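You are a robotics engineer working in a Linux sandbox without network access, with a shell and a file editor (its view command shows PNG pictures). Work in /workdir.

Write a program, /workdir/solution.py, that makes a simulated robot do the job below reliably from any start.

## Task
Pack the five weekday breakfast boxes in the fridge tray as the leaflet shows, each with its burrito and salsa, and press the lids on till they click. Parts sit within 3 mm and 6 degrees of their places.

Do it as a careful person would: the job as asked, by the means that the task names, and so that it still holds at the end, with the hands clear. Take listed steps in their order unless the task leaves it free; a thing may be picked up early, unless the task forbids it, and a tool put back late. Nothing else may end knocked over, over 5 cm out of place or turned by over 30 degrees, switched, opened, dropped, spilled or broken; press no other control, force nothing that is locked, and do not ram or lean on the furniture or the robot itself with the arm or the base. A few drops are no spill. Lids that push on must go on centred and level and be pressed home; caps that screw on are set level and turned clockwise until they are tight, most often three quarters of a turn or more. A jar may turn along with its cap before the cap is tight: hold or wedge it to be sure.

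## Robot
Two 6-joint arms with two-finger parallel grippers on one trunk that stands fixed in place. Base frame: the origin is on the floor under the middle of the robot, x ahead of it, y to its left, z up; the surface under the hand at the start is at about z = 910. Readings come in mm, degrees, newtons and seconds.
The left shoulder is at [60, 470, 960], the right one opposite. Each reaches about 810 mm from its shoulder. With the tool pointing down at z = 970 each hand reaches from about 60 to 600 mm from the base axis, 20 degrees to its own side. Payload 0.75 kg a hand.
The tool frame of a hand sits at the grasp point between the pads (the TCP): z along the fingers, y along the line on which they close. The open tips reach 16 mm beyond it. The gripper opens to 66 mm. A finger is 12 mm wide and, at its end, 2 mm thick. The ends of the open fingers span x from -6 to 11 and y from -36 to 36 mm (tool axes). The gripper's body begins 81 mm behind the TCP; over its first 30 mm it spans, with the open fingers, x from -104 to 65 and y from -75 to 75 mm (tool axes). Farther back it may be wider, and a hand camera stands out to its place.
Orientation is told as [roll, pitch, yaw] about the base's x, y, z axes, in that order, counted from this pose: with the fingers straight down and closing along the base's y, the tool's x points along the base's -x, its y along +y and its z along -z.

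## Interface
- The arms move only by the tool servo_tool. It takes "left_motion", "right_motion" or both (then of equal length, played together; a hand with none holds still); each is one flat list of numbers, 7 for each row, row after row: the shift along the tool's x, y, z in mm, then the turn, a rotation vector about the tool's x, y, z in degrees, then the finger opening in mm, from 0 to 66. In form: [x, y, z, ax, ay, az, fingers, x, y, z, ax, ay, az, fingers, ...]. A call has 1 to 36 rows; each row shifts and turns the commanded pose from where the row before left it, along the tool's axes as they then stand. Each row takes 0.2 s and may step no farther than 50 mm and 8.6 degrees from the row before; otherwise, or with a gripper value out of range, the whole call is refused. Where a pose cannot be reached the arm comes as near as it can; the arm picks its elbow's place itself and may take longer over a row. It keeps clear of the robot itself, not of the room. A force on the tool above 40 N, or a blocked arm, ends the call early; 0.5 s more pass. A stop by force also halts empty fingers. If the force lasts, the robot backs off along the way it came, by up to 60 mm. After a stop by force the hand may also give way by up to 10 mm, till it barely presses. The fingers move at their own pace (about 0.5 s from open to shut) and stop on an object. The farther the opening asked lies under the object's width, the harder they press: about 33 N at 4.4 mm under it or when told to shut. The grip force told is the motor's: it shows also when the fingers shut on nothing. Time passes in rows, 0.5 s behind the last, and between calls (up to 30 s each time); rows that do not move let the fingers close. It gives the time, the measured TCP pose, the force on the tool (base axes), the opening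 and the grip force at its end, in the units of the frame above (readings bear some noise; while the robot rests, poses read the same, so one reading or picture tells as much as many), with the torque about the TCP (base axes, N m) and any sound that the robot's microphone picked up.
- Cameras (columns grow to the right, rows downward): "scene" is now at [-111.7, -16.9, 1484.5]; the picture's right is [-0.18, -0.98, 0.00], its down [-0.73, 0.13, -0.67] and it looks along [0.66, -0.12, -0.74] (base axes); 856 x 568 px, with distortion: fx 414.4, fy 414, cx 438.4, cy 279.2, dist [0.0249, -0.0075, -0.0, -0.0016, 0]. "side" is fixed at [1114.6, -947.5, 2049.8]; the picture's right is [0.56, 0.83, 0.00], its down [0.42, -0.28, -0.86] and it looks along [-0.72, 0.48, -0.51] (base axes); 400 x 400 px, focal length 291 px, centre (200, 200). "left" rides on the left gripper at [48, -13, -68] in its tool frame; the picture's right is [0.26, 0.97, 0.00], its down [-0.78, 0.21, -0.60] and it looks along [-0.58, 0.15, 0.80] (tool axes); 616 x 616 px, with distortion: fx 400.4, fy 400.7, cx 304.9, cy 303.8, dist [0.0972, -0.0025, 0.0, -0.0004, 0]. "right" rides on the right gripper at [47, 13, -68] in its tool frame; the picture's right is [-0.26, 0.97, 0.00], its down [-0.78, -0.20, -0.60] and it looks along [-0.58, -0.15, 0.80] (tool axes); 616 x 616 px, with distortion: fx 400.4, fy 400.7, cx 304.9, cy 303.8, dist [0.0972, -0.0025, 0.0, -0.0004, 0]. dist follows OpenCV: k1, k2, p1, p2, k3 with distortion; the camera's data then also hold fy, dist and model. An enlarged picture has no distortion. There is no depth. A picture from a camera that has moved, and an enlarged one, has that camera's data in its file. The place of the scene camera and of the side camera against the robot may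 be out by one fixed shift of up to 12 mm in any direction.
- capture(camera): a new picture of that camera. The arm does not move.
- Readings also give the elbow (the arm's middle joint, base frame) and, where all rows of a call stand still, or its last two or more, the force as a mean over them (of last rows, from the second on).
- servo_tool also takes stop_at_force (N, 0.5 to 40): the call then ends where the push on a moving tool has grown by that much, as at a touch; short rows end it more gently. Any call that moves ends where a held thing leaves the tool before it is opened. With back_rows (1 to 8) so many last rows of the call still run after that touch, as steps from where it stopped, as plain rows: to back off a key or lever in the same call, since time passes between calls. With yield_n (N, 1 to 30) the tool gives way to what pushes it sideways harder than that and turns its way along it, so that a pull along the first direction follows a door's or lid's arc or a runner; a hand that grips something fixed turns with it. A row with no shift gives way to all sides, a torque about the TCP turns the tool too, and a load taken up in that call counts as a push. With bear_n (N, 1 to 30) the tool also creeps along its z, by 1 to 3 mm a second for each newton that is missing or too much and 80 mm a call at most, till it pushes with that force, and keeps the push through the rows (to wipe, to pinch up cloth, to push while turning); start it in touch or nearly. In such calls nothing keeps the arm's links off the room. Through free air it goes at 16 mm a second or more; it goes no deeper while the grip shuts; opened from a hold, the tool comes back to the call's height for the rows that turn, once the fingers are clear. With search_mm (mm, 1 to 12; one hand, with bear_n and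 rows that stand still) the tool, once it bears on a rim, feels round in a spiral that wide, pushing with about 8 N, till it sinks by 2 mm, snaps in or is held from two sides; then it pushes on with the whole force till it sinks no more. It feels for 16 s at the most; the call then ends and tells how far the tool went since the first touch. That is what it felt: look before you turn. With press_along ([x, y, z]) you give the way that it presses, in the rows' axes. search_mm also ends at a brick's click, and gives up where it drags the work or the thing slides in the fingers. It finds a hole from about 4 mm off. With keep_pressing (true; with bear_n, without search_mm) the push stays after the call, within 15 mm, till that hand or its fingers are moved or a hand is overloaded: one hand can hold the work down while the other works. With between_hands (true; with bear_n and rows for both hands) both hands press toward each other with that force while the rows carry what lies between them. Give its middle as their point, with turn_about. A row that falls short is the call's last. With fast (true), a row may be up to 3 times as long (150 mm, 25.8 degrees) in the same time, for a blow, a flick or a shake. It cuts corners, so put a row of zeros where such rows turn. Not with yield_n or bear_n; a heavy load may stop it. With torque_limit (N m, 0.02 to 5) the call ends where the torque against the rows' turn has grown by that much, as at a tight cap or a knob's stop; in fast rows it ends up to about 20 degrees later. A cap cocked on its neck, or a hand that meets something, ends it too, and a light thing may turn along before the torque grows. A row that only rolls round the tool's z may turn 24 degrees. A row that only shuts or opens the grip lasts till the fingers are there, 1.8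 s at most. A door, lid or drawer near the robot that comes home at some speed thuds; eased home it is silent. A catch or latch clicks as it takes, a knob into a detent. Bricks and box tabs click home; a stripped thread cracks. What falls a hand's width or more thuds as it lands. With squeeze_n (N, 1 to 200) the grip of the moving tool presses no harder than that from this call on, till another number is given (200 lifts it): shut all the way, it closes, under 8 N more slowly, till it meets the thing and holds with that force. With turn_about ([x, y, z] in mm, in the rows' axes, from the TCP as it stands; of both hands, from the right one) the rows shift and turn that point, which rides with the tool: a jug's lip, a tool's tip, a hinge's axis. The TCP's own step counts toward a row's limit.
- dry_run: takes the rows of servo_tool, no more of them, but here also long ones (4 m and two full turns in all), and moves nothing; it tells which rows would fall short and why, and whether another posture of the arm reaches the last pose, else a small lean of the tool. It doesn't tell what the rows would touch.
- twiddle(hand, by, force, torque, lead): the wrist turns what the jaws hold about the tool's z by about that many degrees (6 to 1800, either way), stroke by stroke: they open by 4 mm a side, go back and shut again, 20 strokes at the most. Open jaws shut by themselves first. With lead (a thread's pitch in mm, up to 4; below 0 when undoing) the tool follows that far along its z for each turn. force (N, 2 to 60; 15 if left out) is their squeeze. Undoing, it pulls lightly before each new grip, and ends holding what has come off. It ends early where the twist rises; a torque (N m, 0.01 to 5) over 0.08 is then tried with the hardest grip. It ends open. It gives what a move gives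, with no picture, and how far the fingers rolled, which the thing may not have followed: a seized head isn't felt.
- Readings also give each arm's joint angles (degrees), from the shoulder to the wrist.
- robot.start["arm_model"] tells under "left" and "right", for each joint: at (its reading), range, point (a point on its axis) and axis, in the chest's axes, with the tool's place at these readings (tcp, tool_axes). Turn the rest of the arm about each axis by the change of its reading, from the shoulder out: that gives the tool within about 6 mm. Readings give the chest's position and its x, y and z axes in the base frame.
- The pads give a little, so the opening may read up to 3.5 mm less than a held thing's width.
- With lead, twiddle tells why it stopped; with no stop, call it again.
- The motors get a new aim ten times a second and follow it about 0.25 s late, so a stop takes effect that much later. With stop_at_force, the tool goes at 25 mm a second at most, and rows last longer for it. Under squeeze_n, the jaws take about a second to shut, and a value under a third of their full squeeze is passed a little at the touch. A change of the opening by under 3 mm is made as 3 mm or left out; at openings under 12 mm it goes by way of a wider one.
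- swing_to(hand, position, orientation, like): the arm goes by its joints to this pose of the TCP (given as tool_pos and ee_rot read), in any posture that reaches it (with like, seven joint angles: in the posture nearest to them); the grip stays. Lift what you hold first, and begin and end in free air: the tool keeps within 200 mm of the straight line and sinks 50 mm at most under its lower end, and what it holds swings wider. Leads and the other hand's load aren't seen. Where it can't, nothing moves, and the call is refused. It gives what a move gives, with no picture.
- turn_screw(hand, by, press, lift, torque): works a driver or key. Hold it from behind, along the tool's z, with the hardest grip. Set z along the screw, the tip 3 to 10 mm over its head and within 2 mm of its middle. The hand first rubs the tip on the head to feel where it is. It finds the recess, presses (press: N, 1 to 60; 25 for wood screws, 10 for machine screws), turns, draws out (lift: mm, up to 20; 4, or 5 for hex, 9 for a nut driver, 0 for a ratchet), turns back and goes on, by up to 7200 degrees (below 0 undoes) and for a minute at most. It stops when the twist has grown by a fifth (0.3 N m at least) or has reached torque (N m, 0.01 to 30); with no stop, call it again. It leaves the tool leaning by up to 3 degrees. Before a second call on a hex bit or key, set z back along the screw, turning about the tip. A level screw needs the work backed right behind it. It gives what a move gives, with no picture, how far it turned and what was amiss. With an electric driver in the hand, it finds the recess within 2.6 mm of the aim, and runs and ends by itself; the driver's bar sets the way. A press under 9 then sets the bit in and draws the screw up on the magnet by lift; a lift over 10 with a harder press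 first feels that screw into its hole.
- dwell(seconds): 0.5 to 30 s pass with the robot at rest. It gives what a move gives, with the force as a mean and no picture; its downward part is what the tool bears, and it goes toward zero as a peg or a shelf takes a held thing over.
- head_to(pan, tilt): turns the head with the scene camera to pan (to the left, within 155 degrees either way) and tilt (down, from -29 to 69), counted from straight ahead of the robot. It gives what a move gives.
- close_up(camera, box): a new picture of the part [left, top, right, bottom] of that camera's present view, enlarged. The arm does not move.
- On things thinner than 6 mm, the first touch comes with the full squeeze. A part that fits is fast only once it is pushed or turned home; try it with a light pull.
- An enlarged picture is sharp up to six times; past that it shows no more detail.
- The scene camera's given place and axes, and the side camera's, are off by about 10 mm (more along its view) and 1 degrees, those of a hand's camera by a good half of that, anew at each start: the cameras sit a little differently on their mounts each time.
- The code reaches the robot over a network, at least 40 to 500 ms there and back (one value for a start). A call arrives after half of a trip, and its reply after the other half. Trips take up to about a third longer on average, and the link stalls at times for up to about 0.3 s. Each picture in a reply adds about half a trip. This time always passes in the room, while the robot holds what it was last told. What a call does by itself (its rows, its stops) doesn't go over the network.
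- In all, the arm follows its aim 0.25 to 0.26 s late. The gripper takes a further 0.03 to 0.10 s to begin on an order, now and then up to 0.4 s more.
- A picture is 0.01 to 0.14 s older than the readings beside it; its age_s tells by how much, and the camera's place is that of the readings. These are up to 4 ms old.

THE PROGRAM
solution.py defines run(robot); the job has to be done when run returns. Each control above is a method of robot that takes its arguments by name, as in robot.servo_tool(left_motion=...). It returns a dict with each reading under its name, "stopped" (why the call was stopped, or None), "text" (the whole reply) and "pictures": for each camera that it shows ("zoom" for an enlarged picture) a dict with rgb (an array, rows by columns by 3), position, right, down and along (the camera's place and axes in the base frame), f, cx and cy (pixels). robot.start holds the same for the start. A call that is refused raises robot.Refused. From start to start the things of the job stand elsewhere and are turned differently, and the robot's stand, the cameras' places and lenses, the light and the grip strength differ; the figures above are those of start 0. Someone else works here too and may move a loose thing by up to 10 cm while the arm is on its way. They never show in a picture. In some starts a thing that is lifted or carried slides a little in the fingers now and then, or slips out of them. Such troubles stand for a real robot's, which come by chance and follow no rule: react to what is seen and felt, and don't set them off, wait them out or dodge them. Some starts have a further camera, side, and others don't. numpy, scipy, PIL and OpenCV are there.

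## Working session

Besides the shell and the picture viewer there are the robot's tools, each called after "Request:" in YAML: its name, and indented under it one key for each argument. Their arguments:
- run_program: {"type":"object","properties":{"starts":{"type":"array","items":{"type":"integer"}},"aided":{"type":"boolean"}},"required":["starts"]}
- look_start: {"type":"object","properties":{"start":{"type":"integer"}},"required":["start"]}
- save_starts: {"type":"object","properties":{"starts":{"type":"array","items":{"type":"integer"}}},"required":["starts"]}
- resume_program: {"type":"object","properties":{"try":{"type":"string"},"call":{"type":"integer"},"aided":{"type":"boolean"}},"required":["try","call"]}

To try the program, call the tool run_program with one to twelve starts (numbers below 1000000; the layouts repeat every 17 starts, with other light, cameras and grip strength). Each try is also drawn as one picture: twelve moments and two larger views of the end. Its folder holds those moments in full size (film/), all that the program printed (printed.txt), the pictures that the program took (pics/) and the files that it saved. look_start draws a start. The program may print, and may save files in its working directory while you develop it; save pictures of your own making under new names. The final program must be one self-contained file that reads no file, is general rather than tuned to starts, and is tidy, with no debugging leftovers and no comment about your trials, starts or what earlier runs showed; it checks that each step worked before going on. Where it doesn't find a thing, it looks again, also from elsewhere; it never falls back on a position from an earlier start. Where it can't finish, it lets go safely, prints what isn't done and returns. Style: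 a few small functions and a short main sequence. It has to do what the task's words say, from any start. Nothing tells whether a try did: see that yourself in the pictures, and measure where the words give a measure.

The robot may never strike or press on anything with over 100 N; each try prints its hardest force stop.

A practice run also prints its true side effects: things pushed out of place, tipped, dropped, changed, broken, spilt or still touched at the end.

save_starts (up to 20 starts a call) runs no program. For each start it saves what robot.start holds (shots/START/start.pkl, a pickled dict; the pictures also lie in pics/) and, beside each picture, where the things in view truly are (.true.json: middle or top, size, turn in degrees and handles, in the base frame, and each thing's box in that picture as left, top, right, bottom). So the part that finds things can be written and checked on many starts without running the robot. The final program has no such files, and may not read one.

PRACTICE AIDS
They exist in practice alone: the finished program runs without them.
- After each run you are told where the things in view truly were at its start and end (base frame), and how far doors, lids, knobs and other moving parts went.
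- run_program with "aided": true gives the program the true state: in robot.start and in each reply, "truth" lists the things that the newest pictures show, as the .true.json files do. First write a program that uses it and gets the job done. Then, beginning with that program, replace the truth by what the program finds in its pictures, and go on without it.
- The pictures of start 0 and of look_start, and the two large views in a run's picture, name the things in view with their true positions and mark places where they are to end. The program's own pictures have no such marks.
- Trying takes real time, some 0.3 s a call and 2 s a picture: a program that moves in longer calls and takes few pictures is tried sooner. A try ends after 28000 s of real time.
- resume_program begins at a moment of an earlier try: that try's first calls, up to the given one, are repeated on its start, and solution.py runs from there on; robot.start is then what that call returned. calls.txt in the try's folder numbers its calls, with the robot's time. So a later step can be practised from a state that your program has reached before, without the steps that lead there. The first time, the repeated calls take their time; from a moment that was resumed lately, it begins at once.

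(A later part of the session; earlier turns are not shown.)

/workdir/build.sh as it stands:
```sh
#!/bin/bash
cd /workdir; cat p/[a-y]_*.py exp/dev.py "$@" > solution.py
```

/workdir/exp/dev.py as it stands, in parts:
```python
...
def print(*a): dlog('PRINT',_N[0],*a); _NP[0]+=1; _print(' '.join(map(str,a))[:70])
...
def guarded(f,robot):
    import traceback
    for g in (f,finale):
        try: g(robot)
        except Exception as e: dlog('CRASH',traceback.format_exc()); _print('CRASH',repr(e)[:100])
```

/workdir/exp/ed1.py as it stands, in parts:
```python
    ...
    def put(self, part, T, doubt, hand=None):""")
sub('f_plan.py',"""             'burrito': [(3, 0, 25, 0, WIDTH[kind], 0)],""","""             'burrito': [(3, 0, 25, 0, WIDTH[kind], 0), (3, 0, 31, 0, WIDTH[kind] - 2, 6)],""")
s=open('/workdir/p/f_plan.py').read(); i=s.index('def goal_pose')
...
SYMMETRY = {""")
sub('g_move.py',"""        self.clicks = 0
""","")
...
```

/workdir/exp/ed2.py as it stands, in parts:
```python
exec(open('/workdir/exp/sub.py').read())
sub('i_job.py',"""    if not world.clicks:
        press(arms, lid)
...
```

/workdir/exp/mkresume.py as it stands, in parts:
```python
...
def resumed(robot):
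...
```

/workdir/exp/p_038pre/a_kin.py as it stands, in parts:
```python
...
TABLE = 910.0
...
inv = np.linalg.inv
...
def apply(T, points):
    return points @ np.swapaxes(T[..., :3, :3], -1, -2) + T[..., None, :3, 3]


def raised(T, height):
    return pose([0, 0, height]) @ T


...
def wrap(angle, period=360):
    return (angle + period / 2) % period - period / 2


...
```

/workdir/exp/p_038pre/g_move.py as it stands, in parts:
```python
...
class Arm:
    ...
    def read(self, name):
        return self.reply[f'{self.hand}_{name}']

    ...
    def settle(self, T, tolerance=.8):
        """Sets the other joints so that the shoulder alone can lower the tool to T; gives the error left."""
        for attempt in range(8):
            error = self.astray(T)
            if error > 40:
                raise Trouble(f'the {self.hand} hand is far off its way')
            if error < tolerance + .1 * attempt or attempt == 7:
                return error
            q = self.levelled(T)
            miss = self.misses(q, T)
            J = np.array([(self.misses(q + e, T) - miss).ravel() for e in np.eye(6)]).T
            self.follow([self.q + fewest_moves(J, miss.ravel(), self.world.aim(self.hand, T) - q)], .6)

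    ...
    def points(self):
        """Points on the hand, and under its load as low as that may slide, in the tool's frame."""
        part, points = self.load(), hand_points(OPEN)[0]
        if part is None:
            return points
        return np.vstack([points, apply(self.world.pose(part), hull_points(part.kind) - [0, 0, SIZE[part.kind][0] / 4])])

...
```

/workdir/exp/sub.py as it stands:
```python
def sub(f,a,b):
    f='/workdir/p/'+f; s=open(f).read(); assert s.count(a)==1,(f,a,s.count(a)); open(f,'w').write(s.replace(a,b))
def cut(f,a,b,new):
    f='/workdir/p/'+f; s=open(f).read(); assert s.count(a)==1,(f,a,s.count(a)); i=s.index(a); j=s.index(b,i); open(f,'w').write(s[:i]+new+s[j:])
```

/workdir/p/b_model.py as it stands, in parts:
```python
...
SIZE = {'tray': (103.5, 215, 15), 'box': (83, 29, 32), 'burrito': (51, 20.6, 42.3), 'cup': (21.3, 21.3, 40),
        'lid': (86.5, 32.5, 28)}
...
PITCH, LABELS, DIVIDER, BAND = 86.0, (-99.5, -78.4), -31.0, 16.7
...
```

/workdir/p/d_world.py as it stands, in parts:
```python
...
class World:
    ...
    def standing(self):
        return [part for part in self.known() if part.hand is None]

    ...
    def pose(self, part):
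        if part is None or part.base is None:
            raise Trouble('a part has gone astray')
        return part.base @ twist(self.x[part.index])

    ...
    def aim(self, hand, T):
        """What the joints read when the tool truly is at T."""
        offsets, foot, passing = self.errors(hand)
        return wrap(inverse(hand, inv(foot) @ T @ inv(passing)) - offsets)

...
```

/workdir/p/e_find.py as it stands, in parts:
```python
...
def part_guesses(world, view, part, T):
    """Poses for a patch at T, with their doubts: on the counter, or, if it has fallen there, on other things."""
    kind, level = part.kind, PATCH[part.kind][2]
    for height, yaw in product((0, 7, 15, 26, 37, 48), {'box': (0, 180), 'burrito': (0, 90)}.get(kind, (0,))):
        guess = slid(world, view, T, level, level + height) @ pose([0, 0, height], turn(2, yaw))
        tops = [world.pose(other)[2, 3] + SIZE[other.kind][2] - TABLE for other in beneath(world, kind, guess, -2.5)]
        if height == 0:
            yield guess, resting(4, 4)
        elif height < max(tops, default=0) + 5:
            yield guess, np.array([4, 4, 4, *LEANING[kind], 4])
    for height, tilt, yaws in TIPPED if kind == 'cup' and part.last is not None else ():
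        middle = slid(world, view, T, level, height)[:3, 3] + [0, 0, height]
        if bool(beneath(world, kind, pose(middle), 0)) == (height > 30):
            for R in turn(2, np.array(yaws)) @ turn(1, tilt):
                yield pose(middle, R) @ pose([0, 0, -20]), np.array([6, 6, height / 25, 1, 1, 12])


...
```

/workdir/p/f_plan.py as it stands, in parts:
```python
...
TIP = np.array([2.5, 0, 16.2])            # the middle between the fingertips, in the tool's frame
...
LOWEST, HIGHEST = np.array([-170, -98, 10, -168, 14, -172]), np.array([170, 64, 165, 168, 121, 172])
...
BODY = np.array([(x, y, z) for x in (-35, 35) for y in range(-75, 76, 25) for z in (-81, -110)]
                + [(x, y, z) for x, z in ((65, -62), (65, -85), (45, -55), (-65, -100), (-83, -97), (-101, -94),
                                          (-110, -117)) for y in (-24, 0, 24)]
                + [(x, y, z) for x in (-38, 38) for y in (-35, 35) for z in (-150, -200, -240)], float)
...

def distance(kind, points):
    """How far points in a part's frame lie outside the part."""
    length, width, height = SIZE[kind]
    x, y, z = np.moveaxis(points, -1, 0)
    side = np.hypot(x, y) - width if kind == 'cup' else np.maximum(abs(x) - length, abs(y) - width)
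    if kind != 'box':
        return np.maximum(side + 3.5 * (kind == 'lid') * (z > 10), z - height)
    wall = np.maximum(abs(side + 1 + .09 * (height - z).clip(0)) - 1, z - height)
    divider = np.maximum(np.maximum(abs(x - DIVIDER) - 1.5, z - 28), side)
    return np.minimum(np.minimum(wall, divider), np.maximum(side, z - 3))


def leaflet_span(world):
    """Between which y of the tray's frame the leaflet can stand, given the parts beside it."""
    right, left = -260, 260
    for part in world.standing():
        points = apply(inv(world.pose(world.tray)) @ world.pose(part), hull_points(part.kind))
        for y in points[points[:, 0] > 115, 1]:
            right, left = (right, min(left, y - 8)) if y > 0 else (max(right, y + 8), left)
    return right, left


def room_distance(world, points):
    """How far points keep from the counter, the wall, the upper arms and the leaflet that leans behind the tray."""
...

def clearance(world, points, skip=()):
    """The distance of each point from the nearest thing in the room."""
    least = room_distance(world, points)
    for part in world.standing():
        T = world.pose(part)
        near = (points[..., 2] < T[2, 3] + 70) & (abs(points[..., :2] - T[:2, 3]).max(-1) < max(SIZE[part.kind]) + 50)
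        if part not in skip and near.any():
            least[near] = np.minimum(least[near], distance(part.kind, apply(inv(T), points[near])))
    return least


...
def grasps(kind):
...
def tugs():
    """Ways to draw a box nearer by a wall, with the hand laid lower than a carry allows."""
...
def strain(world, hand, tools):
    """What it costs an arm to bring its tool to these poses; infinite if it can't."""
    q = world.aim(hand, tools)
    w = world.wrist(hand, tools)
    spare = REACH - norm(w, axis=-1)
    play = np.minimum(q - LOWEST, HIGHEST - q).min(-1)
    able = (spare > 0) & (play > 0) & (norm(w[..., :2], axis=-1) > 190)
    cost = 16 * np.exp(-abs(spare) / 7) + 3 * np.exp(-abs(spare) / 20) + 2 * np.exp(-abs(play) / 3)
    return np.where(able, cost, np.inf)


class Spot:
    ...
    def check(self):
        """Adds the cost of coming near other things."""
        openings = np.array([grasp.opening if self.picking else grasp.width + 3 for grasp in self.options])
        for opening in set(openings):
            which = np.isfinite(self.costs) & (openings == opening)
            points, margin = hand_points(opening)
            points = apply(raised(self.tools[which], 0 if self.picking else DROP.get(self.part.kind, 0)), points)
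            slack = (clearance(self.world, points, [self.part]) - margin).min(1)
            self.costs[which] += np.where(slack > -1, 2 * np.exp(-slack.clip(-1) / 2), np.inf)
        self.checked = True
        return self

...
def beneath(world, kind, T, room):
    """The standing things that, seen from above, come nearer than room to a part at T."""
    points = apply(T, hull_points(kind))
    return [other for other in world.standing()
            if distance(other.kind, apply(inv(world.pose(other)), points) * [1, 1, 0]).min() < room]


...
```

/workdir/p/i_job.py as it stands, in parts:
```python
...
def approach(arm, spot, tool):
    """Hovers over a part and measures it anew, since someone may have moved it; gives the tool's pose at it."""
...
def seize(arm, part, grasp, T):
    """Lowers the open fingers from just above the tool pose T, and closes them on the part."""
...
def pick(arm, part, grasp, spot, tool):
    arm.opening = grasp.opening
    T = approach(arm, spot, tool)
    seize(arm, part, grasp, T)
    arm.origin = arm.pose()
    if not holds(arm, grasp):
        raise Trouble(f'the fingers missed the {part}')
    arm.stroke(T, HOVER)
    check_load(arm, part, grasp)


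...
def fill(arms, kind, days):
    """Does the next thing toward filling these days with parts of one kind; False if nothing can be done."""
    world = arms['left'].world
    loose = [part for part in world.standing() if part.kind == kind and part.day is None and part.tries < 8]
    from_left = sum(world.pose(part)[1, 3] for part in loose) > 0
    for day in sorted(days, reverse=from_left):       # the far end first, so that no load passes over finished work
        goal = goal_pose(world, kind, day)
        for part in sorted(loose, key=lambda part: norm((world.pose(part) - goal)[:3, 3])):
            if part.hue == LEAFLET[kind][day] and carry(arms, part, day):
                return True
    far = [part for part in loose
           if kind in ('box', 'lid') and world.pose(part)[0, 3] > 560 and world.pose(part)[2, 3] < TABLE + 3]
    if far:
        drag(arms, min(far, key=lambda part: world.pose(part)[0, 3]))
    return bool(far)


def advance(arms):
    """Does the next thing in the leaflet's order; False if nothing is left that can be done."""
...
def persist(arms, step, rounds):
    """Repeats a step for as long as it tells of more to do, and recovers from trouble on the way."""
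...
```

```bash
cd /workdir; cat exp/mkresume.py; cat exp/force_drop2.py; for s in 120 125 130; do grep -n "ADVANCE\|PICK.*burr\|PRINT" runs/038_start$s/log.txt | sed -n 14,50p | cut -c1-110 | awk -F: '{printf "%s | ", $2 $3}' | cut -c1-1500; echo; echo; done
```

```text
import sys,pickle,base64,zlib,subprocess
run,n,main=sys.argv[1],int(sys.argv[2]),sys.argv[3]
S={}
with open(f'/workdir/runs/{run}/snaps.pkl','rb') as f:
    while True:
        try: k,s=pickle.load(f); S[k]=s
        except EOFError: break
b=base64.b64encode(zlib.compress(pickle.dumps(S[n]))).decode()
open('/workdir/exp/_r.py','w').write(f'''
def resumed(robot):
    import base64,zlib
    s=_pk.loads(zlib.decompress(base64.b64decode("{b}"))); w=s['world']; W=World(); _N[0]={n}+1
    W.x=w['x'].copy(); W.P=w['P'].astype(float); W.P=(W.P+W.P.T)/2+1e-6*np.eye(len(W.x)); W.last_q=dict(w['last_q']); W.leaflet=w['leaflet']
    for p,(b,h,d,*r) in zip(W.parts,w['parts']):
        p.base,p.hand,p.day=b,h,d
        if r: p.tries=int(r[0])
    robot.start=robot.dwell(seconds=.5); arms={{h:Arm(robot,W,h) for h in SIDE}}
    for h,a in arms.items(): a.__dict__.update(s['arms'][h])
    return W,arms
''')
subprocess.run(['/workdir/build.sh','exp/_r.py',main])

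# practice only: lets go of the load at a random point of a carry
MAXTROUBLE=16; MAXT=3600
_rng=[None]; _dropnow=[False]; PDROP={'box':0,'burrito':.14,'cup':.2,'lid':.17}
_place3=place
def place(arm,part,grasp,target,tool):
    if _rng[0] is None: _rng[0]=np.random.default_rng(int(abs(arm.robot.start['right_tool_pos'][1])*10+arm.robot.start['left_tool_pos'][0]*100))
    _dropnow[0]=_rng[0].random()<PDROP[part.kind]
    return _place3(arm,part,grasp,target,tool)
_send3=Arm.send
def _dsend3(self,c,**k):
    if _dropnow[0] and self.load() and len(c)>8:
        _dropnow[0]=False; part=self.load()
        at=np.array([(inv(self.world.pose(self.world.tray))@self.world.tool(self.hand,q)@self.world.pose(part))[:2,3] for q in c[:-3]])
        over=np.flatnonzero((abs(at)<(110,220)).all(1)&(np.arange(len(at))>2))
        if self.sent is None or not len(over): return _send3(self,c,**k)
        n=int(_rng[0].choice(over))
        rows=[]
        for i,q in enumerate(c[:n+3]):
            T=forward(self.hand,q); step=untwist(inv(self.sent)@T)
            count=int(max(norm(step[:3])/48,norm(step[3:])/8.3))+1
            way=[self.sent]+[between(self.sent,T,j/count) for j in range(1,count+1)]
            rows+=[[*untwist(inv(A)@B),self.opening if i<n else min(self.read('opening')+(9 if self.read('opening')>10 else 14),66)] for A,B in zip(way,way[1:])]
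            self.sent=T
        for chunk in ([rows] if len(rows)<=36 else [rows[:-20][i:i+36] for i in range(0,len(rows)-20,36)]+[rows[-20:]]):
            if len(chunk): self.call('servo_tool',**{self.hand+'_motion':np.ravel(chunk).tolist()})
        dlog('   ! FORCED row',n,'of',len(c),'left the tool',part,(self.pose()@self.world.pose(part))[:3,3])
        self.send([None]*2); self.sent=None
        dlog('   fell',[(t['name'],t['centre'],t['yaw'],t['tilt']) for t in self.robot.capture(camera='scene').get('truth') or [] if part.kind in t['name'] and norm(np.subtract(t['centre'][:2],self.pose()[:2,3]))<130 and (t['tilt'] not in (0,90) or part.kind!='burrito' and t['tilt'])])
        raise Trouble('forced drop')
    return _send3(self,c,**k)
Arm.send=_dsend3
PRINT 244 Trying again forced drop | ADVANCE 252 | PICK 253 green burrito (417,-18,920,-2) R3/41 | PRINT 260 Trying again stopped in row 4 (right hand) | ADVANCE 268 | PICK 269 green burrito (408,-18,928,-0) R3/46 | PRINT 282 Trying again stopped in row 4 (right hand) | ADVANCE 290 | PICK 291 green burrito (408,-18,928,-0) R3/51 | PRINT 304 Trying again stopped in row 4 (right hand) | ADVANCE 312 | PICK 313 green burrito (409,-18,928,-0) R3/55 | PRINT 328 Trying again stopped in row 5 (right hand) | ADVANCE 336 | PICK 337 green burrito (410,-18,928,-0) R-7/41 | PRINT 349 Trying again stopped in row 4 (right hand) | ADVANCE 357 | PICK 358 green burrito (409,-18,928,1) R-7/51 | PRINT 373 Trying again stopped in row 4 (right hand) | ADVANCE 381 | PICK 382 green burrito (409,-18,929,1) R-7/55 | PRINT 397 Trying again stopped in row 5 (right hand) | ADVANCE 405 | PICK 406 green burrito (410,-17,927,2) R3/46 | PRINT 420 Trying again stopped in row 5 (right hand) | ADVANCE 428 | PICK 429 green burrito (408,-17,929,1) R-7/35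 | PRINT 443 Trying again the fingers missed the green burrito | ADVANCE 449 | PICK 450 green burrito (408,-17,929,2) R3/51 | PRINT 462 Trying again stopped in row 4 (right hand) | ADVANCE 470 | PICK 471 green burrito (410,-16,928,2) R3/41 | PRINT 483 Trying again stopped in row 4 (right hand) | ADVANCE 491 | PICK 492 green burrito (416,-12,919,2) R3/35 | PRINT 499 Trying again stopped in row 4 (right hand) | 


PRINT 282 Trying again the red burrito has moved | ADVANCE 287 | PICK 288 red burrito (379,-47,910,3) R3/28 | PRINT 300 Trying again forced drop | ADVANCE 308 | PICK 309 red burrito (475,-126,949,-4) R3/35 | PRINT 320 Trying again forced drop | ADVANCE 328 | PICK 330 red burrito (345,17,910,170) L3/41 | ADVANCE 350 | PICK 351 green burrito (360,98,910,0) L3/28 | ADVANCE 371 | PICK 373 red burrito (551,-213,954,-2) R3/41 | PRINT 375 Trying again the red burrito has moved | ADVANCE 375 | PICK 376 red burrito (545,-213,951,-1) R-7/28 | PRINT 382 Trying again stopped in row 1 (right hand) | ADVANCE 389 | PICK 390 red burrito (547,-213,949,-1) R3/46 | PRINT 397 Trying again the fingers missed the red burrito | ADVANCE 403 | PICK 404 red burrito (530,-212,956,1) R-7/35 | PRINT 418 Trying again stopped in row 1 (right hand) | ADVANCE 425 | PICK 426 red burrito (531,-211,954,-1) R3/51 | PRINT 433 Trying again stopped in row 1 (right hand) | ADVANCE 440 | PICK 441 red burrito (531,-211,955,1) R-7/41 | PRINT 448 Trying again the fingers missed the red burrito | ADVANCE 454 | PICK 455 red burrito (540,-212,938,-1) R-7/20 | ADVANCE 487 | PICK 488 red burrito (585,-255,919,0) R3/20 | PRINT 496 Trying again stopped in row 5 (right hand) | ADVANCE 504 | PICK 505 red burrito (585,-259,920,0) R3/28 | ADVANCE 526 | 


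ADVANCE 274 | PICK 276 red burrito (368,7,910,1) L3/35 | PRINT 285 Trying again forced drop | ADVANCE 293 | PICK 295 red burrito (528,-204,955,-1) R3/20 | PRINT 303 Trying again stopped in row 1 (right hand) | ADVANCE 310 | PICK 311 red burrito (524,-204,952,-0) R3/35 | PRINT 318 Trying again the fingers missed the red burrito | ADVANCE 324 | PICK 325 red burrito (504,-203,956,1) R3/41 | PRINT 332 Trying again stopped in row 1 (right hand) | ADVANCE 339 | PICK 340 red burrito (505,-201,956,0) R3/46 | PRINT 348 Trying again the fingers missed the red burrito | ADVANCE 354 | PICK 355 red burrito (515,-204,938,-0) R3/10 | ADVANCE 386 | PICK 388 red burrito (575,97,919,-2) L3/41 | ADVANCE 413 | PICK 414 green burrito (333,80,910,-0) L3/55 | ADVANCE 436 | PICK 438 red burrito (573,-247,920,-0) R3/41 | ADVANCE 459 | PICK 460 red burrito (574,-70,919,0) R3/46 | PRINT 469 Trying again stopped in row 5 (right hand) | ADVANCE 477 | PICK 478 red burrito (572,-75,920,1) R3/41 | ADVANCE 496 | PICK 497 red burrito (576,-76,919,-1) R3/46 | ADVANCE 529 | PICK 531 red burrito (349,160,909,6) L3/28 | ADVANCE 551 | PICK 553 green burrito (368,-131,910,1) R3/28 | ADVANCE 576 | PICK 577 red burrito (351,-0,910,-1) R3/28 | ADVANCE 602 | 
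```

```bash
cd /workdir; cp -r p exp/p_038; cat > exp/ed3.py <<'E'
exec(open('exp/sub.py').read())
sub('g_move.py',"self.world.aim(self.hand, T) - q)], .6)","wrap(self.world.aim(self.hand, T) - q))], .6)")
sub('f_plan.py',"""    cost = 16 * np.exp(-abs(spare) / 7) + 3 * np.exp(-abs(spare) / 20) + 2 * np.exp(-abs(play) / 3)
    return np.where(able, cost, np.inf)""","""    roll = (HIGHEST[5] - abs(q[..., 5])) * np.sin(np.radians(q[..., 4]))      # how far the tool can still be turned
    cost = 16 * np.exp(-abs(spare) / 7) + 3 * np.exp(-abs(spare) / 20) + 2 * np.exp(-abs(play) / 3)
    return np.where(able, cost + 8 * np.exp(-abs(roll) / 2), np.inf)""")
sub('f_plan.py',"""                + [(x, y, z) for x, z in ((65, -62), (65, -85), (45, -55), (-65, -100), (-83, -97), (-101, -94),
                                          (-110, -117)) for y in (-24, 0, 24)]""","""                + [(x, y, z) for x, z in ((65, -62), (65, -85), (45, -55), (-65, -100), (-83, -97), (-101, -94),
                                          (-110, -117)) for y in range(-24, 25, 12)]""")
cut('f_plan.py','def distance(kind, points):','def leaflet_span','''def distance(kind, points, solid=False):
    """How far points in a part's frame lie outside the part; for the solid ones a box counts as full."""
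    length, width, height = SIZE[kind]
    x, y, z = np.moveaxis(points, -1, 0)
    side = np.hypot(x, y) - width if kind == 'cup' else np.maximum(abs(x) - length, abs(y) - width)
    block = np.maximum(side + 3.5 * (kind == 'lid') * (z > 10), z - height)
    if kind != 'box':
        return block
    wall = np.maximum(abs(side + 1 + .09 * (height - z).clip(0)) - 1, z - height)
    divider = np.maximum(np.maximum(abs(x - DIVIDER) - 1.5, z - 28), side)
    return np.where(solid, block, np.min([wall, divider, np.maximum(side, z - 3)], 0))


''')
sub('f_plan.py','''def clearance(world, points, skip=()):
    """The distance of each point from the nearest thing in the room."""
    least = room_distance(world, points)''','''def clearance(world, points, skip=(), solid=False):
    """The distance of each point from the nearest thing in the room."""
    least, solid = room_distance(world, points), np.broadcast_to(solid, points.shape[:-1])''')
sub('f_plan.py',"distance(part.kind, apply(inv(T), points[near])))","distance(part.kind, apply(inv(T), points[near]), solid[near]))")
sub('f_plan.py',"slack = (clearance(self.world, points, [self.part]) - margin).min(1)","slack = (clearance(self.world, points, [self.part], margin > 3.7) - margin).min(1)")
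E
python3 exp/ed3.py; cat > exp/t10.py <<'E'
exec(open('/workdir/exp/base.py').read())
import re,collections
def desc(g):
    t=np.degrees(np.arctan2(np.hypot(*g.T[:2,2]),-g.T[2,2]))*np.sign(g.T[2,0]+1e-9); tip=apply(g.T,TIP[None])[0]
    return f"{g.hand[0].upper()}{'p' if g.width<10 else ''}{tip[0]:.0f}/{t:.0f}"
used=collections.Counter()
for f in glob.glob('/workdir/runs/03[3-8]_*/log.txt'):
    for l in open(f):
        if l.startswith('PICK'): w=l.split(); used[(w[3],w[-1][1:])]+=1
for kind in ('box','lid','burrito','cup'):
  for g in grasps(kind)+(tugs() if kind=='box' else []):
    if g.hand=='left':
        d=distance(kind,apply(g.T,BODY),True).min(); low=apply(g.T,BODY)[:,2].min()
        if d<5 and low>3: print(kind,desc(g),g.way is not None,'%.1f'%d,'low %.0f'%low,used[(kind,desc(g)[1:])])
E
python3 exp/t10.py
```

```text
box Lp-56/51 False 2.8 low 15 0
box Lp-56/51 False 2.8 low 15 0
box Lp56/51 False 2.8 low 15 2
box Lp56/55 False 2.8 low 4 0
box Lp56/51 False 2.8 low 15 2
box Lp56/55 False 2.8 low 4 0
```

```bash
cd /workdir; cat > exp/ed4.py <<'E'
exec(open('exp/sub.py').read())
sub('i_job.py','''    T = approach(arm, spot, tool)
    seize(arm, part, grasp, T)
''','''    T = approach(arm, spot, tool)
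    if grasp in grasps('burrito'):    # one that fell and rolled looks higher than it lies: go deeper each time
        depth = np.clip(arm.world.pose(part)[2, 3] - TABLE, 0, min(5 * len(part.failed) - 5, 15))
        part.base, T = raised(part.base, -depth), raised(T, -depth)
    seize(arm, part, grasp, T)
''')
sub('i_job.py',"""    loose = [part for part in world.standing() if part.kind == kind and part.day is None and part.tries < 8]
""","""    loose = [part for part in world.standing()
             if part.kind == kind and part.day is None and part.tries < 8 and len(part.failed) < 16]
""")
sub('e_find.py',"""        if bool(beneath(world, kind, pose(middle), 0)) == (height > 30):
""","""        if bool(beneath(world, kind, pose(middle), 0)) == (height > 30) and room_distance(world, middle) > 0:
""")
E
python3 exp/ed4.py; cat exp/smoke.py | head -40; ls exp/*.py | tr '\n' ' ' | cut -c1-200; grep -n "" exp/job_sim.py | head -50
```

```text
# runs the built solution.py for a while on a kinematic stand-in that replays the pictures of a real try
import os,runpy,sys
exec(open('/workdir/exp/base.py').read()); exec(open('/workdir/exp/fake.py').read())
L=looks('017_start4'); os.makedirs('/tmp/smoke',exist_ok=True); os.chdir('/tmp/smoke')
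class Stop(BaseException): pass
class F(Fake):
    n=0
    def capture(s,camera):
        s.n+=1
        if s.n>int(sys.argv[1]): raise Stop
        if camera not in SIDE: return s.reply()
        q=inverse(camera,s.T[camera]); d=min((d for d in L if d['hand']==camera),key=lambda d:norm(joints(d['reply'],camera)-q))
        pic=dict(d['pic']); pic['rgb']=cv2.imdecode(pic['rgb'],1); return dict(s.reply(),pictures={camera:pic})
    def dwell(s,seconds): return s.reply()
try: runpy.run_path('/workdir/solution.py')['run'](F(4))
except Stop: print('smoke ok')
exp/_r.py exp/after.py exp/arm.py exp/arm2.py exp/arm3.py exp/ba.py exp/ba2.py exp/base.py exp/bias.py exp/brief.py exp/creep.py exp/ctx.py exp/dent.py exp/dev.py exp/downs.py exp/drift.py exp/drops.p
1:# whole job on a kinematic stand-in: checks planning and paths
2:import os
3:src=open('/workdir/exp/plan_sim.py').read().split("if __name__")[0]; exec(src); exec(open('/workdir/exp/fake.py').read())
4:GIVE=GIVE*0; FRICTION=FRICTION*0
5:Arm.command=lambda s,q,sense=0,push=0:q
6:def sim(st,seed=0):
7:    rng=np.random.default_rng(seed+st); W=layout(st); R=Fake(st); out=[]; worst=[99,99]
8:    boxes=[p for p in W.known() if p.kind=='box']; src=layout((st+5+seed)%17 if (st+5+seed)%17!=11 else 0); ty=W.tray.base[1,3]
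9:    for lid,b in zip([p for p in W.parts if p.kind=='lid'],[p for p in src.known() if p.kind=='box']):
10:        for k in range(100):
11:            T=pose([b.base[0,3],min(ty-240,-340)-rng.uniform(0,200),910],turn(2,-heading(b.base)))
12:            if all(distance(o.kind,apply(inv(W.pose(o)),apply(T,hull_points('lid')))).min()>8 for o in W.known()): break
13:        W.put(lid,T,resting(1,1))
14:    for p in W.known(): p.base=pose([float(os.environ.get('SHIFT',0)),0,0])@p.base
15:    W.leaflet=leaflet_span(W); arms={h:Arm(R,W,h) for h in SIDE}; truth={}
16:    def look(s):
17:        for p,T in truth.items():
18:            if p.base is None: W.put(p,T,resting(1,1))
19:        return {p:1 for p in W.known()}
20:    Arm.look=look; g=globals(); g['track']=lambda *a:None; g['vagueness']=lambda a,p:0; g['holds']=lambda a,gr:True
21:    def fingers(s,o,**k):
22:        s.opening=o if o else getattr(s,'want',3); s.send([None]*2)
23:    Arm.fingers=fingers
24:    def mypick(arm,part,grasp,*T): arm.want=grasp.width; out.append(f'{part.kind[:3]}:{desc(grasp,0)}'); _pick(arm,part,grasp,*T)
25:    def mydrag(arms,lid):
26:        for a in arms.values(): a.want=3
27:        T=W.pose(lid); w=np.array([450,450*np.sign(T[1,3]),910])-T[:3,3]; truth[lid]=pose(w*min(1,(120 if lid.kind=='lid' else 70)/norm(w)))@T; out.append('DRAG(%.0f,%.0f,%.0f)'%(*T[:2,3],heading(T))); _drag(arms,lid)
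28:    def travel(s,T):
29:        n=len(R.trace); _travel(s,T); tr=np.array([t for h,t in R.trace[n:]]); pts=np.vstack([hand_points(s.opening)[0]]+([apply(W.pose(s.load()),hull_points(s.load().kind))] if s.load() else []))
30:        c=clearance(W,apply(tr,pts)).min(1)[min(4,len(tr)-1):].min(); worst[0]=min(worst[0],c)
31:        if c<3:
32:            C=clearance(W,apply(tr,pts)); C[:min(4,len(tr)-1)]=99; i,j=np.unravel_index(C.argmin(),C.shape)
33:            out.append('CLOSE%.0f[%d/%d %s at %s]'%(c,i,len(tr),pts[j].round().astype(int).tolist(),apply(tr[i],pts[j][None])[0].round().astype(int).tolist()))
34:    def bear(s,f): s.world.clicks+=1
35:    g['pick']=mypick; g['drag']=mydrag; Arm.travel=travel; Arm.bear=bear; g['print']=lambda *a:out.append('['+' '.join(map(str,a))+']')
36:    for arm in arms.values(): arm.swing(inverse(arm.hand,vantage(arm.hand,380,SIDE[arm.hand]*440,1230,SIDE[arm.hand]*30,25)))
37:    def myrecover(arms):
38:        for a in arms.values():
39:            if a.load(): p=a.load(); W.put(p,a.origin@W.pose(p),resting(1,1))
40:    g["recover"]=myrecover
41:    persist(arms,advance,90); persist(arms,stand_clear,3); out+=['NOT DONE '+str(p) for p in W.parts[1:] if p.day is None]
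42:    del g['print']; return out,R.t,worst
43:_pick,_drag,_travel=pick,drag,Arm.travel
44:for st in map(int,sys.argv[2:]):
45:    t=time.time(); out,T,worst=sim(st,int(sys.argv[1])); print(st,' '.join(out),'T=%.0f'%T,'clear %.0f'%worst[0],'cpu %.0f'%(time.time()-t),flush=True)
```

```bash
cd /workdir; (python3 exp/job_sim.py 0 0 1 2 3 4 5 6 7 8 9 10 12 13 14 15 16 > /tmp/js.txt 2>&1 &); cat > exp/r4.py <<'E'

def main(robot):
    W,arms=resumed(robot); strays=[]
    for p in W.parts:
        if p.kind=='burrito' and p.base is not None and p.day is None and W.pose(p)[2,3]>914: p.failed=[None]; p.last=pose([*W.pose(p)[:2,3],TABLE]); strays.append(p)
    n=sum(p.day is not None for p in W.parts)
    persist(arms,lambda arms: sum(p.day is not None for p in W.parts)==n and advance(arms),7)
def run(robot): guarded(main,robot)
E
./build.sh && python3 exp/smoke.py 30; python3 exp/mkresume.py 038_start120 268 exp/r4.py; grep -n "^26[6-9]\|^ *26[6-9]" runs/038_start120/calls.txt | cut -c1-100
```

```text
smoke ok
266:266 683.6 s servo_tool
267:267 686.1 s servo_tool
268:268 689.0 s servo_tool
269:269 692.0 s servo_tool
```

```bash
cd /workdir; grep -n "look 26[0-9]\|FORCED" runs/038_start120/log.txt | cut -c1-100 | head; sed -n 264,274p runs/038_start120/calls.txt; for s in 125 130; do grep -n "FORCED\|look 40[0-3]\|look 32[2-4]" runs/038_start$s/log.txt | cut -c1-100 | head -7; done; sed -n 402,408p runs/038_start125/calls.txt; sed -n 323,329p runs/038_start130/calls.txt
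```

```text
192:   ! FORCED row 9 of 22 left the tool green burrito [ 533.1  -50.1 1006.9]
212:   ! FORCED row 3 of 18 left the tool green burrito [ 429.8  -38.7 1027.3]
237:  look 268 r t=692 gtra:0.89/149 rbox:1.00/52 obox:1.00/55 ybox:0.97/58 gbox:1.00/90 bbox:1.00/4
264 681.2 s servo_tool
265 682.3 s swing_to
266 683.6 s servo_tool
267 686.1 s servo_tool
268 689.0 s servo_tool
269 692.0 s servo_tool
270 692.4 s capture
271 696.0 s swing_to
272 699.1 s servo_tool
273 699.6 s capture
274 703.6 s servo_tool
248:   ! FORCED row 10 of 25 left the tool red burrito [ 527.4 -196.  1007. ]
269:   ! FORCED row 9 of 18 left the tool red burrito [ 585.3 -250.8 1008.4]
360:  look 403 r t=1093 gtra:0.79/175 gbox:0.99/74 bbox:0.80/106 clid:0.89/45 +red burrito(530,-212,
597:   ! FORCED row 17 of 26 left the tool red cup [501.9   6.2 998.1]
621:   ! FORCED row 8 of 44 left the tool red cup [ 433.5 -271.3  997.4]
227:   ! FORCED row 15 of 26 left the tool red burrito [ 567.5 -235.4 1006.2]
248:   ! FORCED row 18 of 22 left the tool red burrito [576.3  99.7 966.4]
283:  look 324 r t=771 gtra:0.81/206 obox:1.00/20 gbox:1.00/74 bbox:0.80/106 rcup:1.00/23 +red burri
355:  look 402 l t=936 
601:   ! FORCED row 17 of 24 left the tool red cup [494.3  13.  976.2]
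621:   ! FORCED row 4 of 11 left the tool red cup [493.8  12.5 975.2]
881:   ! FORCED row 32 of 51 left the tool clear lid [ 532.2  -79.8 1047.1]
402 1086.7 s servo_tool
403 1089.9 s servo_tool
404 1092.9 s servo_tool
405 1093.4 s capture
406 1097.9 s swing_to
407 1101.5 s servo_tool
408 1102.0 s capture
323 765.5 s servo_tool
324 768.5 s servo_tool
325 771.4 s servo_tool
326 771.7 s capture
327 775.8 s swing_to
328 778.7 s servo_tool
329 779.0 s capture
```

Request:
resume_program:
  try: "038_start120"
  call: 270
  aided: true

```text
start 120: the program ran to its end; ended at 946 s after 123 calls; force stops 0; side effects: none; picture: runs/039_start120/film.png
truly, at the start (base frame, mm): fridge tray middle [547.0, 26.0, 918.0], turned -90.0 degrees; breakfast box middle [448.0, 406.0, 926.0], turned -179.0 degrees; red-taped burrito middle [355.0, 247.0, 931.0], turned -87.0 degrees; salsa cup middle [342.0, -119.0, 930.0], turned -96.0 degrees; breakfast box middle [705.0, 444.0, 926.0], turned 14.0 degrees; green-taped burrito middle [368.0, -56.0, 931.0], turned -90.0 degrees; salsa cup middle [403.0, -131.0, 930.0], turned -95.0 degrees; breakfast box middle [774.0, 304.0, 926.0], turned -88.0 degrees; red-taped burrito middle [353.0, 113.0, 931.0], turned -86.0 degrees; salsa cup middle [391.0, -229.0, 930.0], turned -98.0 degrees; breakfast box middle [350.0, 386.0, 926.0], turned -13.0 degrees; green-taped burrito middle [370.0, 180.0, 931.0], turned -85.0 degrees; salsa cup middle [324.0, -219.0, 930.0], turned -65.0 degrees; breakfast box middle [586.0, 380.0, 926.0], turned -19.0 degrees; red-taped burrito middle [342.0, 30.0, 931.0], turned -86.0 degrees; salsa cup middle [461.0, -228.0, 930.0], turned -165.0 degrees
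truly, at the end (base frame, mm): fridge tray middle [547.0, 26.0, 918.0], turned -90.0 degrees; breakfast box middle [556.0, 199.0, 932.0], turned -90.0 degrees; red-taped burrito middle [355.0, 247.0, 931.0], turned -87.0 degrees; salsa cup middle [342.0, -119.0, 930.0], turned -96.0 degrees; breakfast box middle [555.0, 113.0, 932.0], turned -90.0 degrees; green-taped burrito middle [581.0, -61.0, 941.0], turned 0.0 degrees; salsa cup middle [403.0, -131.0, 930.0], turned -95.0 degrees; breakfast box middle [557.0, 27.0, 932.0], turned -91.0 degrees; red-taped burrito middle [353.0, 113.0, 931.0], turned -86.0 degrees; salsa cup middle [391.0, -229.0, 930.0], turned -98.0 degrees; breakfast box middle [557.0, -61.0, 932.0], turned -90.0 degrees; green-taped burrito middle [370.0, 180.0, 931.0], turned -85.0 degrees; salsa cup middle [324.0, -219.0, 930.0], turned -65.0 degrees; breakfast box middle [555.0, -145.0, 932.0], turned -89.0 degrees; red-taped burrito middle [580.0, -145.0, 941.0], turned -90.0 degrees; salsa cup middle [461.0, -228.0, 930.0], turned -165.0 degrees
Trying again: the green burrito does not go down
Trying again: stopped in row 5 (right hand): the held thing left the t
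Trying again: the fingers did not get down at the green burrito
```

```bash
cd /workdir; cut -c1-180 runs/039_start120/log.txt | grep -v "settle" | head -110; cat /tmp/js.txt | cut -c1-420
```

```text
ADVANCE 269
PICK 270 green burrito (408,-18,928,-0) R3/46
  look 272 r t=698 gtra:0.99/119 ybox:1.00/30 gbox:1.00/27 gbur:0.85/60
INSPECT 272 [408.  -17.8]
   fingers 274 66.0 -> 66.0 0.0 1.8s
  look 275 r t=705 gtra:0.95/96 obox:1.00/58 ybox:1.00/56 gbox:1.00/76 gbur:0.83/64
  look 277 r t=709 gtra:0.99/118 ybox:1.00/30 gbox:1.00/24 gbur:0.85/62
   stroke 283 0 -2.3 n 3 [-0.  -0.7 -0.   0.1 -0.7  0.2] F [0.4, 2.3, -0.7]
   ~ 284 bur[416, -18, 942][0, -1, 1]
   fingers 284 0 -> 43.6 9.2 2.0s
  look 286 r t=728 gtra:1.00/91 ybox:1.00/25
   load 286 0.89/38 held [ 0.  0.  0.  0. -0.  0.] op 43.6
PLACE 286 green burrito [576.3 -59.1 919. ] 0
  look 288 r t=735 ybox:1.00/29
   load 288 0.87/39 held [ 0.  0.  0.  0. -0.  0.] op 43.6
   stroke 290 12 -0.7 n 1 [-0.4  0.9  0.3 -0.4  0.8 -0.3] F [-2.0, -3.2, -2.5]
  look 291 r t=740 
   load 291 0.61/46 held [ 0.  0.  0.  0. -0.  0.] op 43.6
TROUBLE in place the green burrito does not go down
PRINT 291 Trying again: the green burrito does not go down
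RECOVER 291 
   dwell 292
   ~ 294 bur[415, -18, 942][-1, 0, 0]
   stroke 294 1 -0.2 n 1 [-1.1  0.5 -0.2 -1.1  0.2  0.2] F [0.4, -0.8, -2.3]
   ~ 295 bur[415, -18, 941][0, 0, -1]
   fingers 295 49.6 -> 49.8 0.1 1.5s
INSPECT 297 [394.9 -17. ]
  look 299 r t=764 gtra:0.81/164 rbox:1.00/51 obox:1.00/55 ybox:1.00/58 gbox:1.00/90 bbox:1.00/43 rbur:1.00/28 rcup:1.00/27 clid:0.95/22 +green burrito(410,-19,928,-1)
ADVANCE 299
PICK 300 green burrito (410,-19,928,-1) R3/51
  look 302 r t=772 gtra:0.96/115 obox:1.00/58 ybox:1.00/41 gbox:1.00/42 gbur:0.97/58
INSPECT 302 [409.8 -19.3]
   fingers 304 66.0 -> 65.7 0.1 1.5s
  look 305 r t=778 gtra:0.91/93 obox:1.00/58 ybox:1.00/56 gbox:1.00/76 gbur:0.83/64
  look 307 r t=782 gtra:0.97/116 obox:1.00/51 ybox:1.00/41 gbox:0.98/43 gbur:0.95/62
   stroke 313 0 0.6 n 2 [-0.2 -1.7  0.  -0.4 -1.7 -0.2] F [0.1, -0.6, -0.5]
   ~ 314 bur[415, -21, 941][0, -3, 0]
   fingers 314 0 -> 43.9 9.7 1.9s
  look 316 r t=800 gtra:0.95/96 ybox:1.00/29 gbox:0.95/20
   load 316 0.64/39 held [ 0. -0.  0. -0. -0.  0.] op 43.9
PLACE 316 green burrito [576.3 -59.1 919.1] 0
  look 318 r t=807 ybox:1.00/27
   load 318 0.74/39 held [ 0. -0.  0. -0. -0.  0.] op 43.9
   stroke 321 12 -0.3 n 1 [-0.3 -0.7 -0.2 -0.3 -0.5  0.2] F [-1.5, -3.3, -2.2]
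  look 322 r t=814 
   load 322 0.65/40 held [ 0. -0.  0. -0. -0.  0.] op 43.9
   stroke 323 6.5 -0.7 n 1 [-0.9  0.1 -0.2 -0.9  0.1  0.2] F [-2.2, -3.1, -2.1]
   fingers 324 48.9 -> 48.8 0.0 1.3s
  look 327 r t=824 gtra:1.00/24 obox:1.00/21 ybox:0.95/20 gbox:0.97/88 gbur:0.69/62
   result [ 2.7  0.3  0.9 -0.3  0.5 -0.3]
   REJECT green burrito 3 [ 2.9 -0.3  1.9 -0.5] [ 2.6  0.8 -0.  -0.1]
ADVANCE 327
PICK 328 green burrito (579,-59,920,-0) R3/46
  look 330 r t=830 ybox:1.00/27 gbox:1.00/57 gbur:0.67/58
   stroke 335 0 0.2 n 4 [0.1 1.1 0.  0.2 1.1 0. ] F [-2.4, -2.4, 1.2]
   fingers 336 0 -> 42.6 9.4 1.3s
   ! 337 servo_tool stopped in row 5 (right hand): the held thing left the tool; the commanded pose is now the measured one ['stopped in row 5 (right hand): the held thing left the
TROUBLE in pick stopped in row 5 (right hand): the held thing left the tool; the commanded pose is now the measured one
PRINT 337 Trying again: stopped in row 5 (right hand): the held thing left the tool; the commanded pose is now the measured one
RECOVER 337 
   dwell 338
   fingers 341 6.0 -> 5.9 0.0 4.1s
INSPECT 343 [567.5 -60.1]
  look 345 r t=861 gtra:0.86/147 obox:1.00/23 ybox:1.00/21 gbox:1.00/106 bbox:0.99/88 clid:1.00/22 +green burrito(579,-56,919,0)
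ADVANCE 345
PICK 346 green burrito (579,-56,919,0) R3/46
  look 348 r t=867 gtra:1.00/29 ybox:1.00/26 gbox:1.00/29 gbur:1.00/58
   stroke 352 0 4.3 n 2 [ 0.4  0.3  0.   0.3  0.3 -0.4] F [4.4, 4.6, 3.9]
   ~ 355 bur[584, -57, 941][0, 1, 0]
   stroke 355 0 4.4 n 2 [ 1.5  0.2  0.   1.4  0.2 -0.4] F [0.0, -1.2, 2.8]
   stroke 358 0 4.3 n 2 [ 3.1  1.2  0.   3.   1.2 -0.4] F [-1.3, -1.4, 4.4]
TROUBLE in pick the fingers did not get down at the green burrito
PRINT 358 Trying again: the fingers did not get down at the green burrito
RECOVER 358 
   fingers 359 50.2 -> 50.2 0.0 1.3s
INSPECT 361 [571.4 -55.3]
  look 363 r t=898 gtra:0.98/105 obox:1.00/23 ybox:1.00/28 gbox:1.00/81 bbox:1.00/79 gbur:0.95/64 clid:1.00/22
ADVANCE 363
PICK 364 green burrito (579,-55,919,0) R3/51
  look 366 r t=904 gtra:1.00/20 ybox:1.00/25 gbox:1.00/25 gbur:1.00/58
   stroke 369 0 5.0 n 2 [ 0.2 -1.2  0.  -0.  -1.2  0.1] F [-2.1, -2.8, 1.0]
   stroke 373 0 3.8 n 2 [ 1.9  0.5  0.   1.9  0.6 -0.3] F [-0.2, 0.1, 2.8]
   fingers 374 0 -> 40.3 10.0 1.6s
  look 376 r t=922 ybox:1.00/26
   load 376 0.94/34 held [-0.  0.  0. -0.  0.  0.] op 40.3
PLACE 376 green burrito [576.1 -59.2 918.6] 0
  look 378 r t=927 ybox:1.00/27
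   load 378 0.97/33 held [-0.  0.  0. -0.  0.  0.] op 40.3
   stroke 379 12 -5.4 n 1 [-2.  -0.3 -0.3 -2.  -0.6  0.3] F [-3.2, -3.7, -2.9]
  look 380 r t=930 
   load 380 0.89/36 held [-0.  0.  0. -0.  0.  0.] op 40.3
   stroke 382 0.5 -0.4 n 1 [ 0.5 -0.2  0.3  0.5 -0.4 -0.3] F [-0.9, -1.2, -3.1]
   fingers 383 45.3 -> 45.2 0.1 1.4s
  look 386 r t=942 gtra:1.00/29 ybox:1.00/20 gbox:1.00/71 gbur:0.98/62
   result [ 0.  -0.5 -0.3 -0.1  0.  -0.1]
   ACCEPT green burrito 3 [ 0.5 -1.1  0.3 -0.2] [-0.5  0.2 -0.8  0. ]
  grey tray 541.5 27.3 909.7 0.2  None
  red box 549.8 199.5 916.0 0.3  0
  orange box 549.9 113.7 916.3 0.3  1
  yellow box 550.6 27.1 916.8 -0.3  2
  green box 551.2 -59.8 916.7 -0.0  3
  blue box 551.1 -144.1 916.0 0.8  4
  red burrito 576.1 -143.6 918.3 -0.2  4
  green burrito 576.2 -59.7 918.3 0.0  3
  red burrito 347.6 113.5 909.8 4.0  None
  green burrito 364.0 180.2 909.8 5.3  None
  red burrito 349.4 246.9 909.8 2.9  None
  red cup 457.2 -227.8 909.9 0.5  None
  red cup 337.2 -118.8 909.7 -8.6  None
  green cup 387.7 -229.0 910.0 0.7  None
0 box:L-15/35 box:R-45/41 box:L30/35 box:R-45/35 box:Lp81/41 box:R-30/35 box:L-60/35 box:L-15/35 bur:R3/10 bur:R3/28 bur:R3/41 bur:L3/55 bur:L3/41 cup:R0/51 cup:R0/41 cup:R0/35 cup:R0/35 cup:R0/28 lid:R-30/35 lid:L-30/20 lid:R-60/41 lid:R-30/35 lid:R-30/28 DRAG(773,-348,136) lid:R-30/28 T=1085 clear 3 cpu 39
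1 box:L-30/41 box:R-60/35 box:Lp-81/41 box:Lp-56/41 box:Lp-31/41 box:L0/28 bur:R3/35 bur:R-7/46 bur:L3/55 bur:L3/35 bur:L3/28 cup:L0/35 cup:R0/51 cup:R0/41 cup:R0/35 cup:R0/35 lid:R45/35 lid:L45/28 lid:R-30/46 lid:L-30/20 lid:R-60/51 lid:R-30/35 DRAG(725,-530,-97) lid:R45/35 T=1044 clear 4 cpu 31
2 box:L-30/35 box:R-45/41 box:L30/35 box:R-45/35 box:Lp81/35 box:Lp-81/51 box:L-60/35 box:L-15/35 bur:R3/28 bur:R3/28 bur:R3/41 bur:L-7/55 bur:L3/41 cup:R0/51 cup:R0/35 cup:R0/35 cup:R0/28 cup:R0/28 lid:R-30/28 lid:L-30/35 lid:R-30/46 lid:R-30/35 lid:R-30/28 lid:R-60/46 T=1092 clear 3 cpu 28
3 box:L0/41 box:R-30/41 box:L15/41 box:R-45/35 box:Lp-81/41 box:Lp81/35 box:L-60/35 box:L-15/35 bur:R3/20 bur:R3/28 bur:R3/41 bur:L-7/55 bur:L3/41 cup:R0/51 cup:R0/41 cup:R0/35 cup:R0/35 cup:R0/28 lid:R-30/28 lid:L-30/35 lid:R-45/46 lid:R-30/35 lid:R-30/28 DRAG(790,-359,-119) lid:R-30/35 T=1086 clear 4 cpu 30
4 box:L15/41 box:R-45/41 box:L45/35 box:R-45/35 box:L60/51 CLOSE-1[4/79 [76, -29, 141] at [871, 220, 1020]] box:R-30/35 box:Lp81/35 box:L-60/35 box:L-15/35 bur:L3/41 bur:L3/55 bur:R3/41 bur:R3/20 bur:R3/28 cup:R0/51 cup:R0/41 cup:R0/35 cup:R0/35 cup:R0/28 lid:R-30/28 lid:L-30/35 lid:R-45/46 lid:R-30/35 lid:R-30/28 lid:R-30/46 T=1100 clear -1 cpu 26
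5 box:L30/28 box:R-45/41 box:L45/35 box:R-30/35 box:Lp81/41 box:Lp-81/41 box:L-45/35 box:L0/35 bur:R3/28 bur:R3/35 bur:R3/46 bur:L-7/55 bur:L3/35 cup:R0/55 cup:R0/41 cup:R0/35 cup:R0/35 cup:R0/28 lid:R-30/28 lid:L-30/20 lid:R-45/51 lid:R-30/35 lid:R-30/28 DRAG(714,-443,-98) lid:R45/28 T=1098 clear 4 cpu 28
6 box:L30/41 box:R-30/35 box:L45/35 box:R-30/35 box:L45/51 box:R-15/35 box:Lp-81/41 box:L-15/35 bur:R3/20 bur:R3/28 bur:R3/41 bur:L3/20 bur:L-7/55 bur:L3/41 cup:R0/51 cup:R0/35 cup:R0/35 cup:R0/28 CLOSE3[19/23 [12, -8, 60] at [524, -185, 964]] cup:R0/28 lid:R45/41 lid:L-30/35 lid:R-30/46 lid:R-30/35 lid:R-30/28 DRAG(734,-475,-99) lid:R45/20 T=1085 clear 3 cpu 27
7 box:L15/35 box:R-60/41 box:L45/35 box:R-45/35 box:L-60/41 box:Rp-31/35 box:L-60/35 box:L-15/35 bur:R3/28 bur:R3/28 bur:R3/41 bur:L-7/55 bur:L3/41 cup:R0/51 cup:R0/35 cup:R0/35 cup:R0/28 cup:R0/28 lid:R-30/28 lid:L-30/35 lid:R-30/46 lid:R-30/35 lid:R-30/41 lid:R-30/28 T=1020 clear 4 cpu 21
8 box:L30/41 box:R-30/35 box:Lp-81/41 box:Lp81/41 box:L-45/35 box:Lp-81/28 box:L0/28 bur:R3/28 bur:R3/51 bur:L3/28 bur:L3/51 bur:L3/35 bur:L3/28 cup:L0/35 cup:L0/55 cup:L0/35 cup:R0/35 cup:R0/35 lid:R-30/28 lid:L-30/28 lid:R-30/28 lid:L-30/35 lid:R-60/51 lid:R-30/46 DRAG(795,-404,-103) lid:R-30/46 T=1196 clear 5 cpu 25
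9 box:L-15/35 box:R-45/46 box:L45/35 box:R-45/35 box:Lp81/35 box:Lp-81/51 box:L-60/35 box:L-15/35 bur:R3/20 bur:R3/35 bur:R3/41 bur:L-16/51 bur:L3/41 cup:R0/51 cup:R0/41 cup:R0/35 cup:R0/35 cup:R0/28 lid:R45/35 lid:L-30/35 lid:R-45/46 lid:R-30/41 lid:R-30/28 lid:R-30/28 T=1054 clear 4 cpu 19
10 box:L-15/35 box:R-45/41 box:L30/35 box:R-45/35 box:Lp81/41 box:R-30/35 box:L-60/35 box:L-15/35 bur:R3/28 bur:R3/28 bur:R3/41 bur:L3/20 bur:L3/55 bur:L3/41 cup:R0/51 cup:R0/41 cup:R0/35 cup:R0/35 cup:R0/28 lid:R-30/35 lid:L-30/35 lid:R-60/46 lid:R-30/35 DRAG(675,-382,109) CLOSE3[39/50 [-2, -2, 16] at [677, -279, 997]] lid:R-30/28 DRAG(812,-506,77) DRAG(693,-487,77) lid:R45/28 T=1169 clear 3 cpu 17
12 box:L15/41 box:R-30/35 box:Lp-81/41 box:Lp56/51 box:L-45/35 box:L0/35 box:L0/28 bur:R3/28 bur:R3/51 bur:L-16/51 bur:L3/35 bur:L3/28 cup:L0/35 cup:L0/46 cup:R0/41 cup:R0/35 cup:R0/35 lid:R-30/28 lid:L-30/28 lid:R-30/28 lid:L-30/35 lid:R-60/51 lid:R-30/41 DRAG(734,-378,-99) lid:R-30/35 T=1136 clear 4 cpu 15
13 box:L15/35 box:R-45/41 box:Lp-81/41 box:Lp81/41 box:L-30/35 box:Lp-81/35 box:L0/35 box:L0/28 bur:R3/35 bur:R3/51 bur:L3/41 bur:L3/35 bur:L3/28 cup:L0/41 cup:L0/51 cup:L0/35 cup:R0/35 cup:R0/35 lid:R-30/41 lid:L-30/35 lid:R-30/28 lid:L-30/35 lid:R-30/28 lid:L-30/35 lid:R-30/41 DRAG(705,-511,-104) lid:R45/41 T=1181 clear 4 cpu 17
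14 box:L-15/35 box:Rp-31/41 box:L45/35 box:R-45/35 box:Lp-81/46 box:L-60/35 box:L-15/35 bur:R3/20 bur:R3/28 bur:R3/41 bur:L3/55 bur:L3/41 cup:R0/51 cup:R0/41 cup:R0/35 cup:R0/35 cup:R0/28 lid:R60/46 lid:L-30/35 lid:R-60/46 lid:R-30/35 lid:R-30/46 CLOSE-6[4/47 [72, -32, 111] at [876, -499, 1022]] lid:R-30/28 T=972 clear -6 cpu 17
15 box:L-15/41 box:Rp-31/41 box:L45/35 box:R-45/35 box:Lp81/41 box:Lp-81/55 box:Lp-81/51 box:L-60/35 box:L-15/35 bur:R3/28 bur:R3/28 bur:R3/41 bur:L3/28 bur:L-7/55 bur:L3/41 cup:R0/51 cup:R0/41 cup:R0/35 cup:R0/35 cup:R0/28 lid:R-30/28 lid:L-30/35 lid:R-60/41 lid:R45/46 lid:R-30/28 DRAG(767,-409,-35) lid:R-30/28 T=1099 clear 4 cpu 23
16 box:L15/41 box:R-45/35 box:L30/46 box:R-15/35 box:L-45/35 box:Lp-81/46 box:L-60/35 box:L-15/35 bur:R3/20 bur:R3/28 bur:R3/41 bur:L3/55 bur:L3/41 cup:R0/51 cup:R0/41 cup:R0/35 cup:R0/35 cup:R0/28 lid:R-60/46 CLOSE-5[4/63 [94, 22, 134] at [875, -379, 1022]] lid:L-30/35 lid:R60/46 lid:L-30/46 lid:R-30/35 lid:R-30/28 lid:R-30/28 T=1039 clear -5 cpu 25
```

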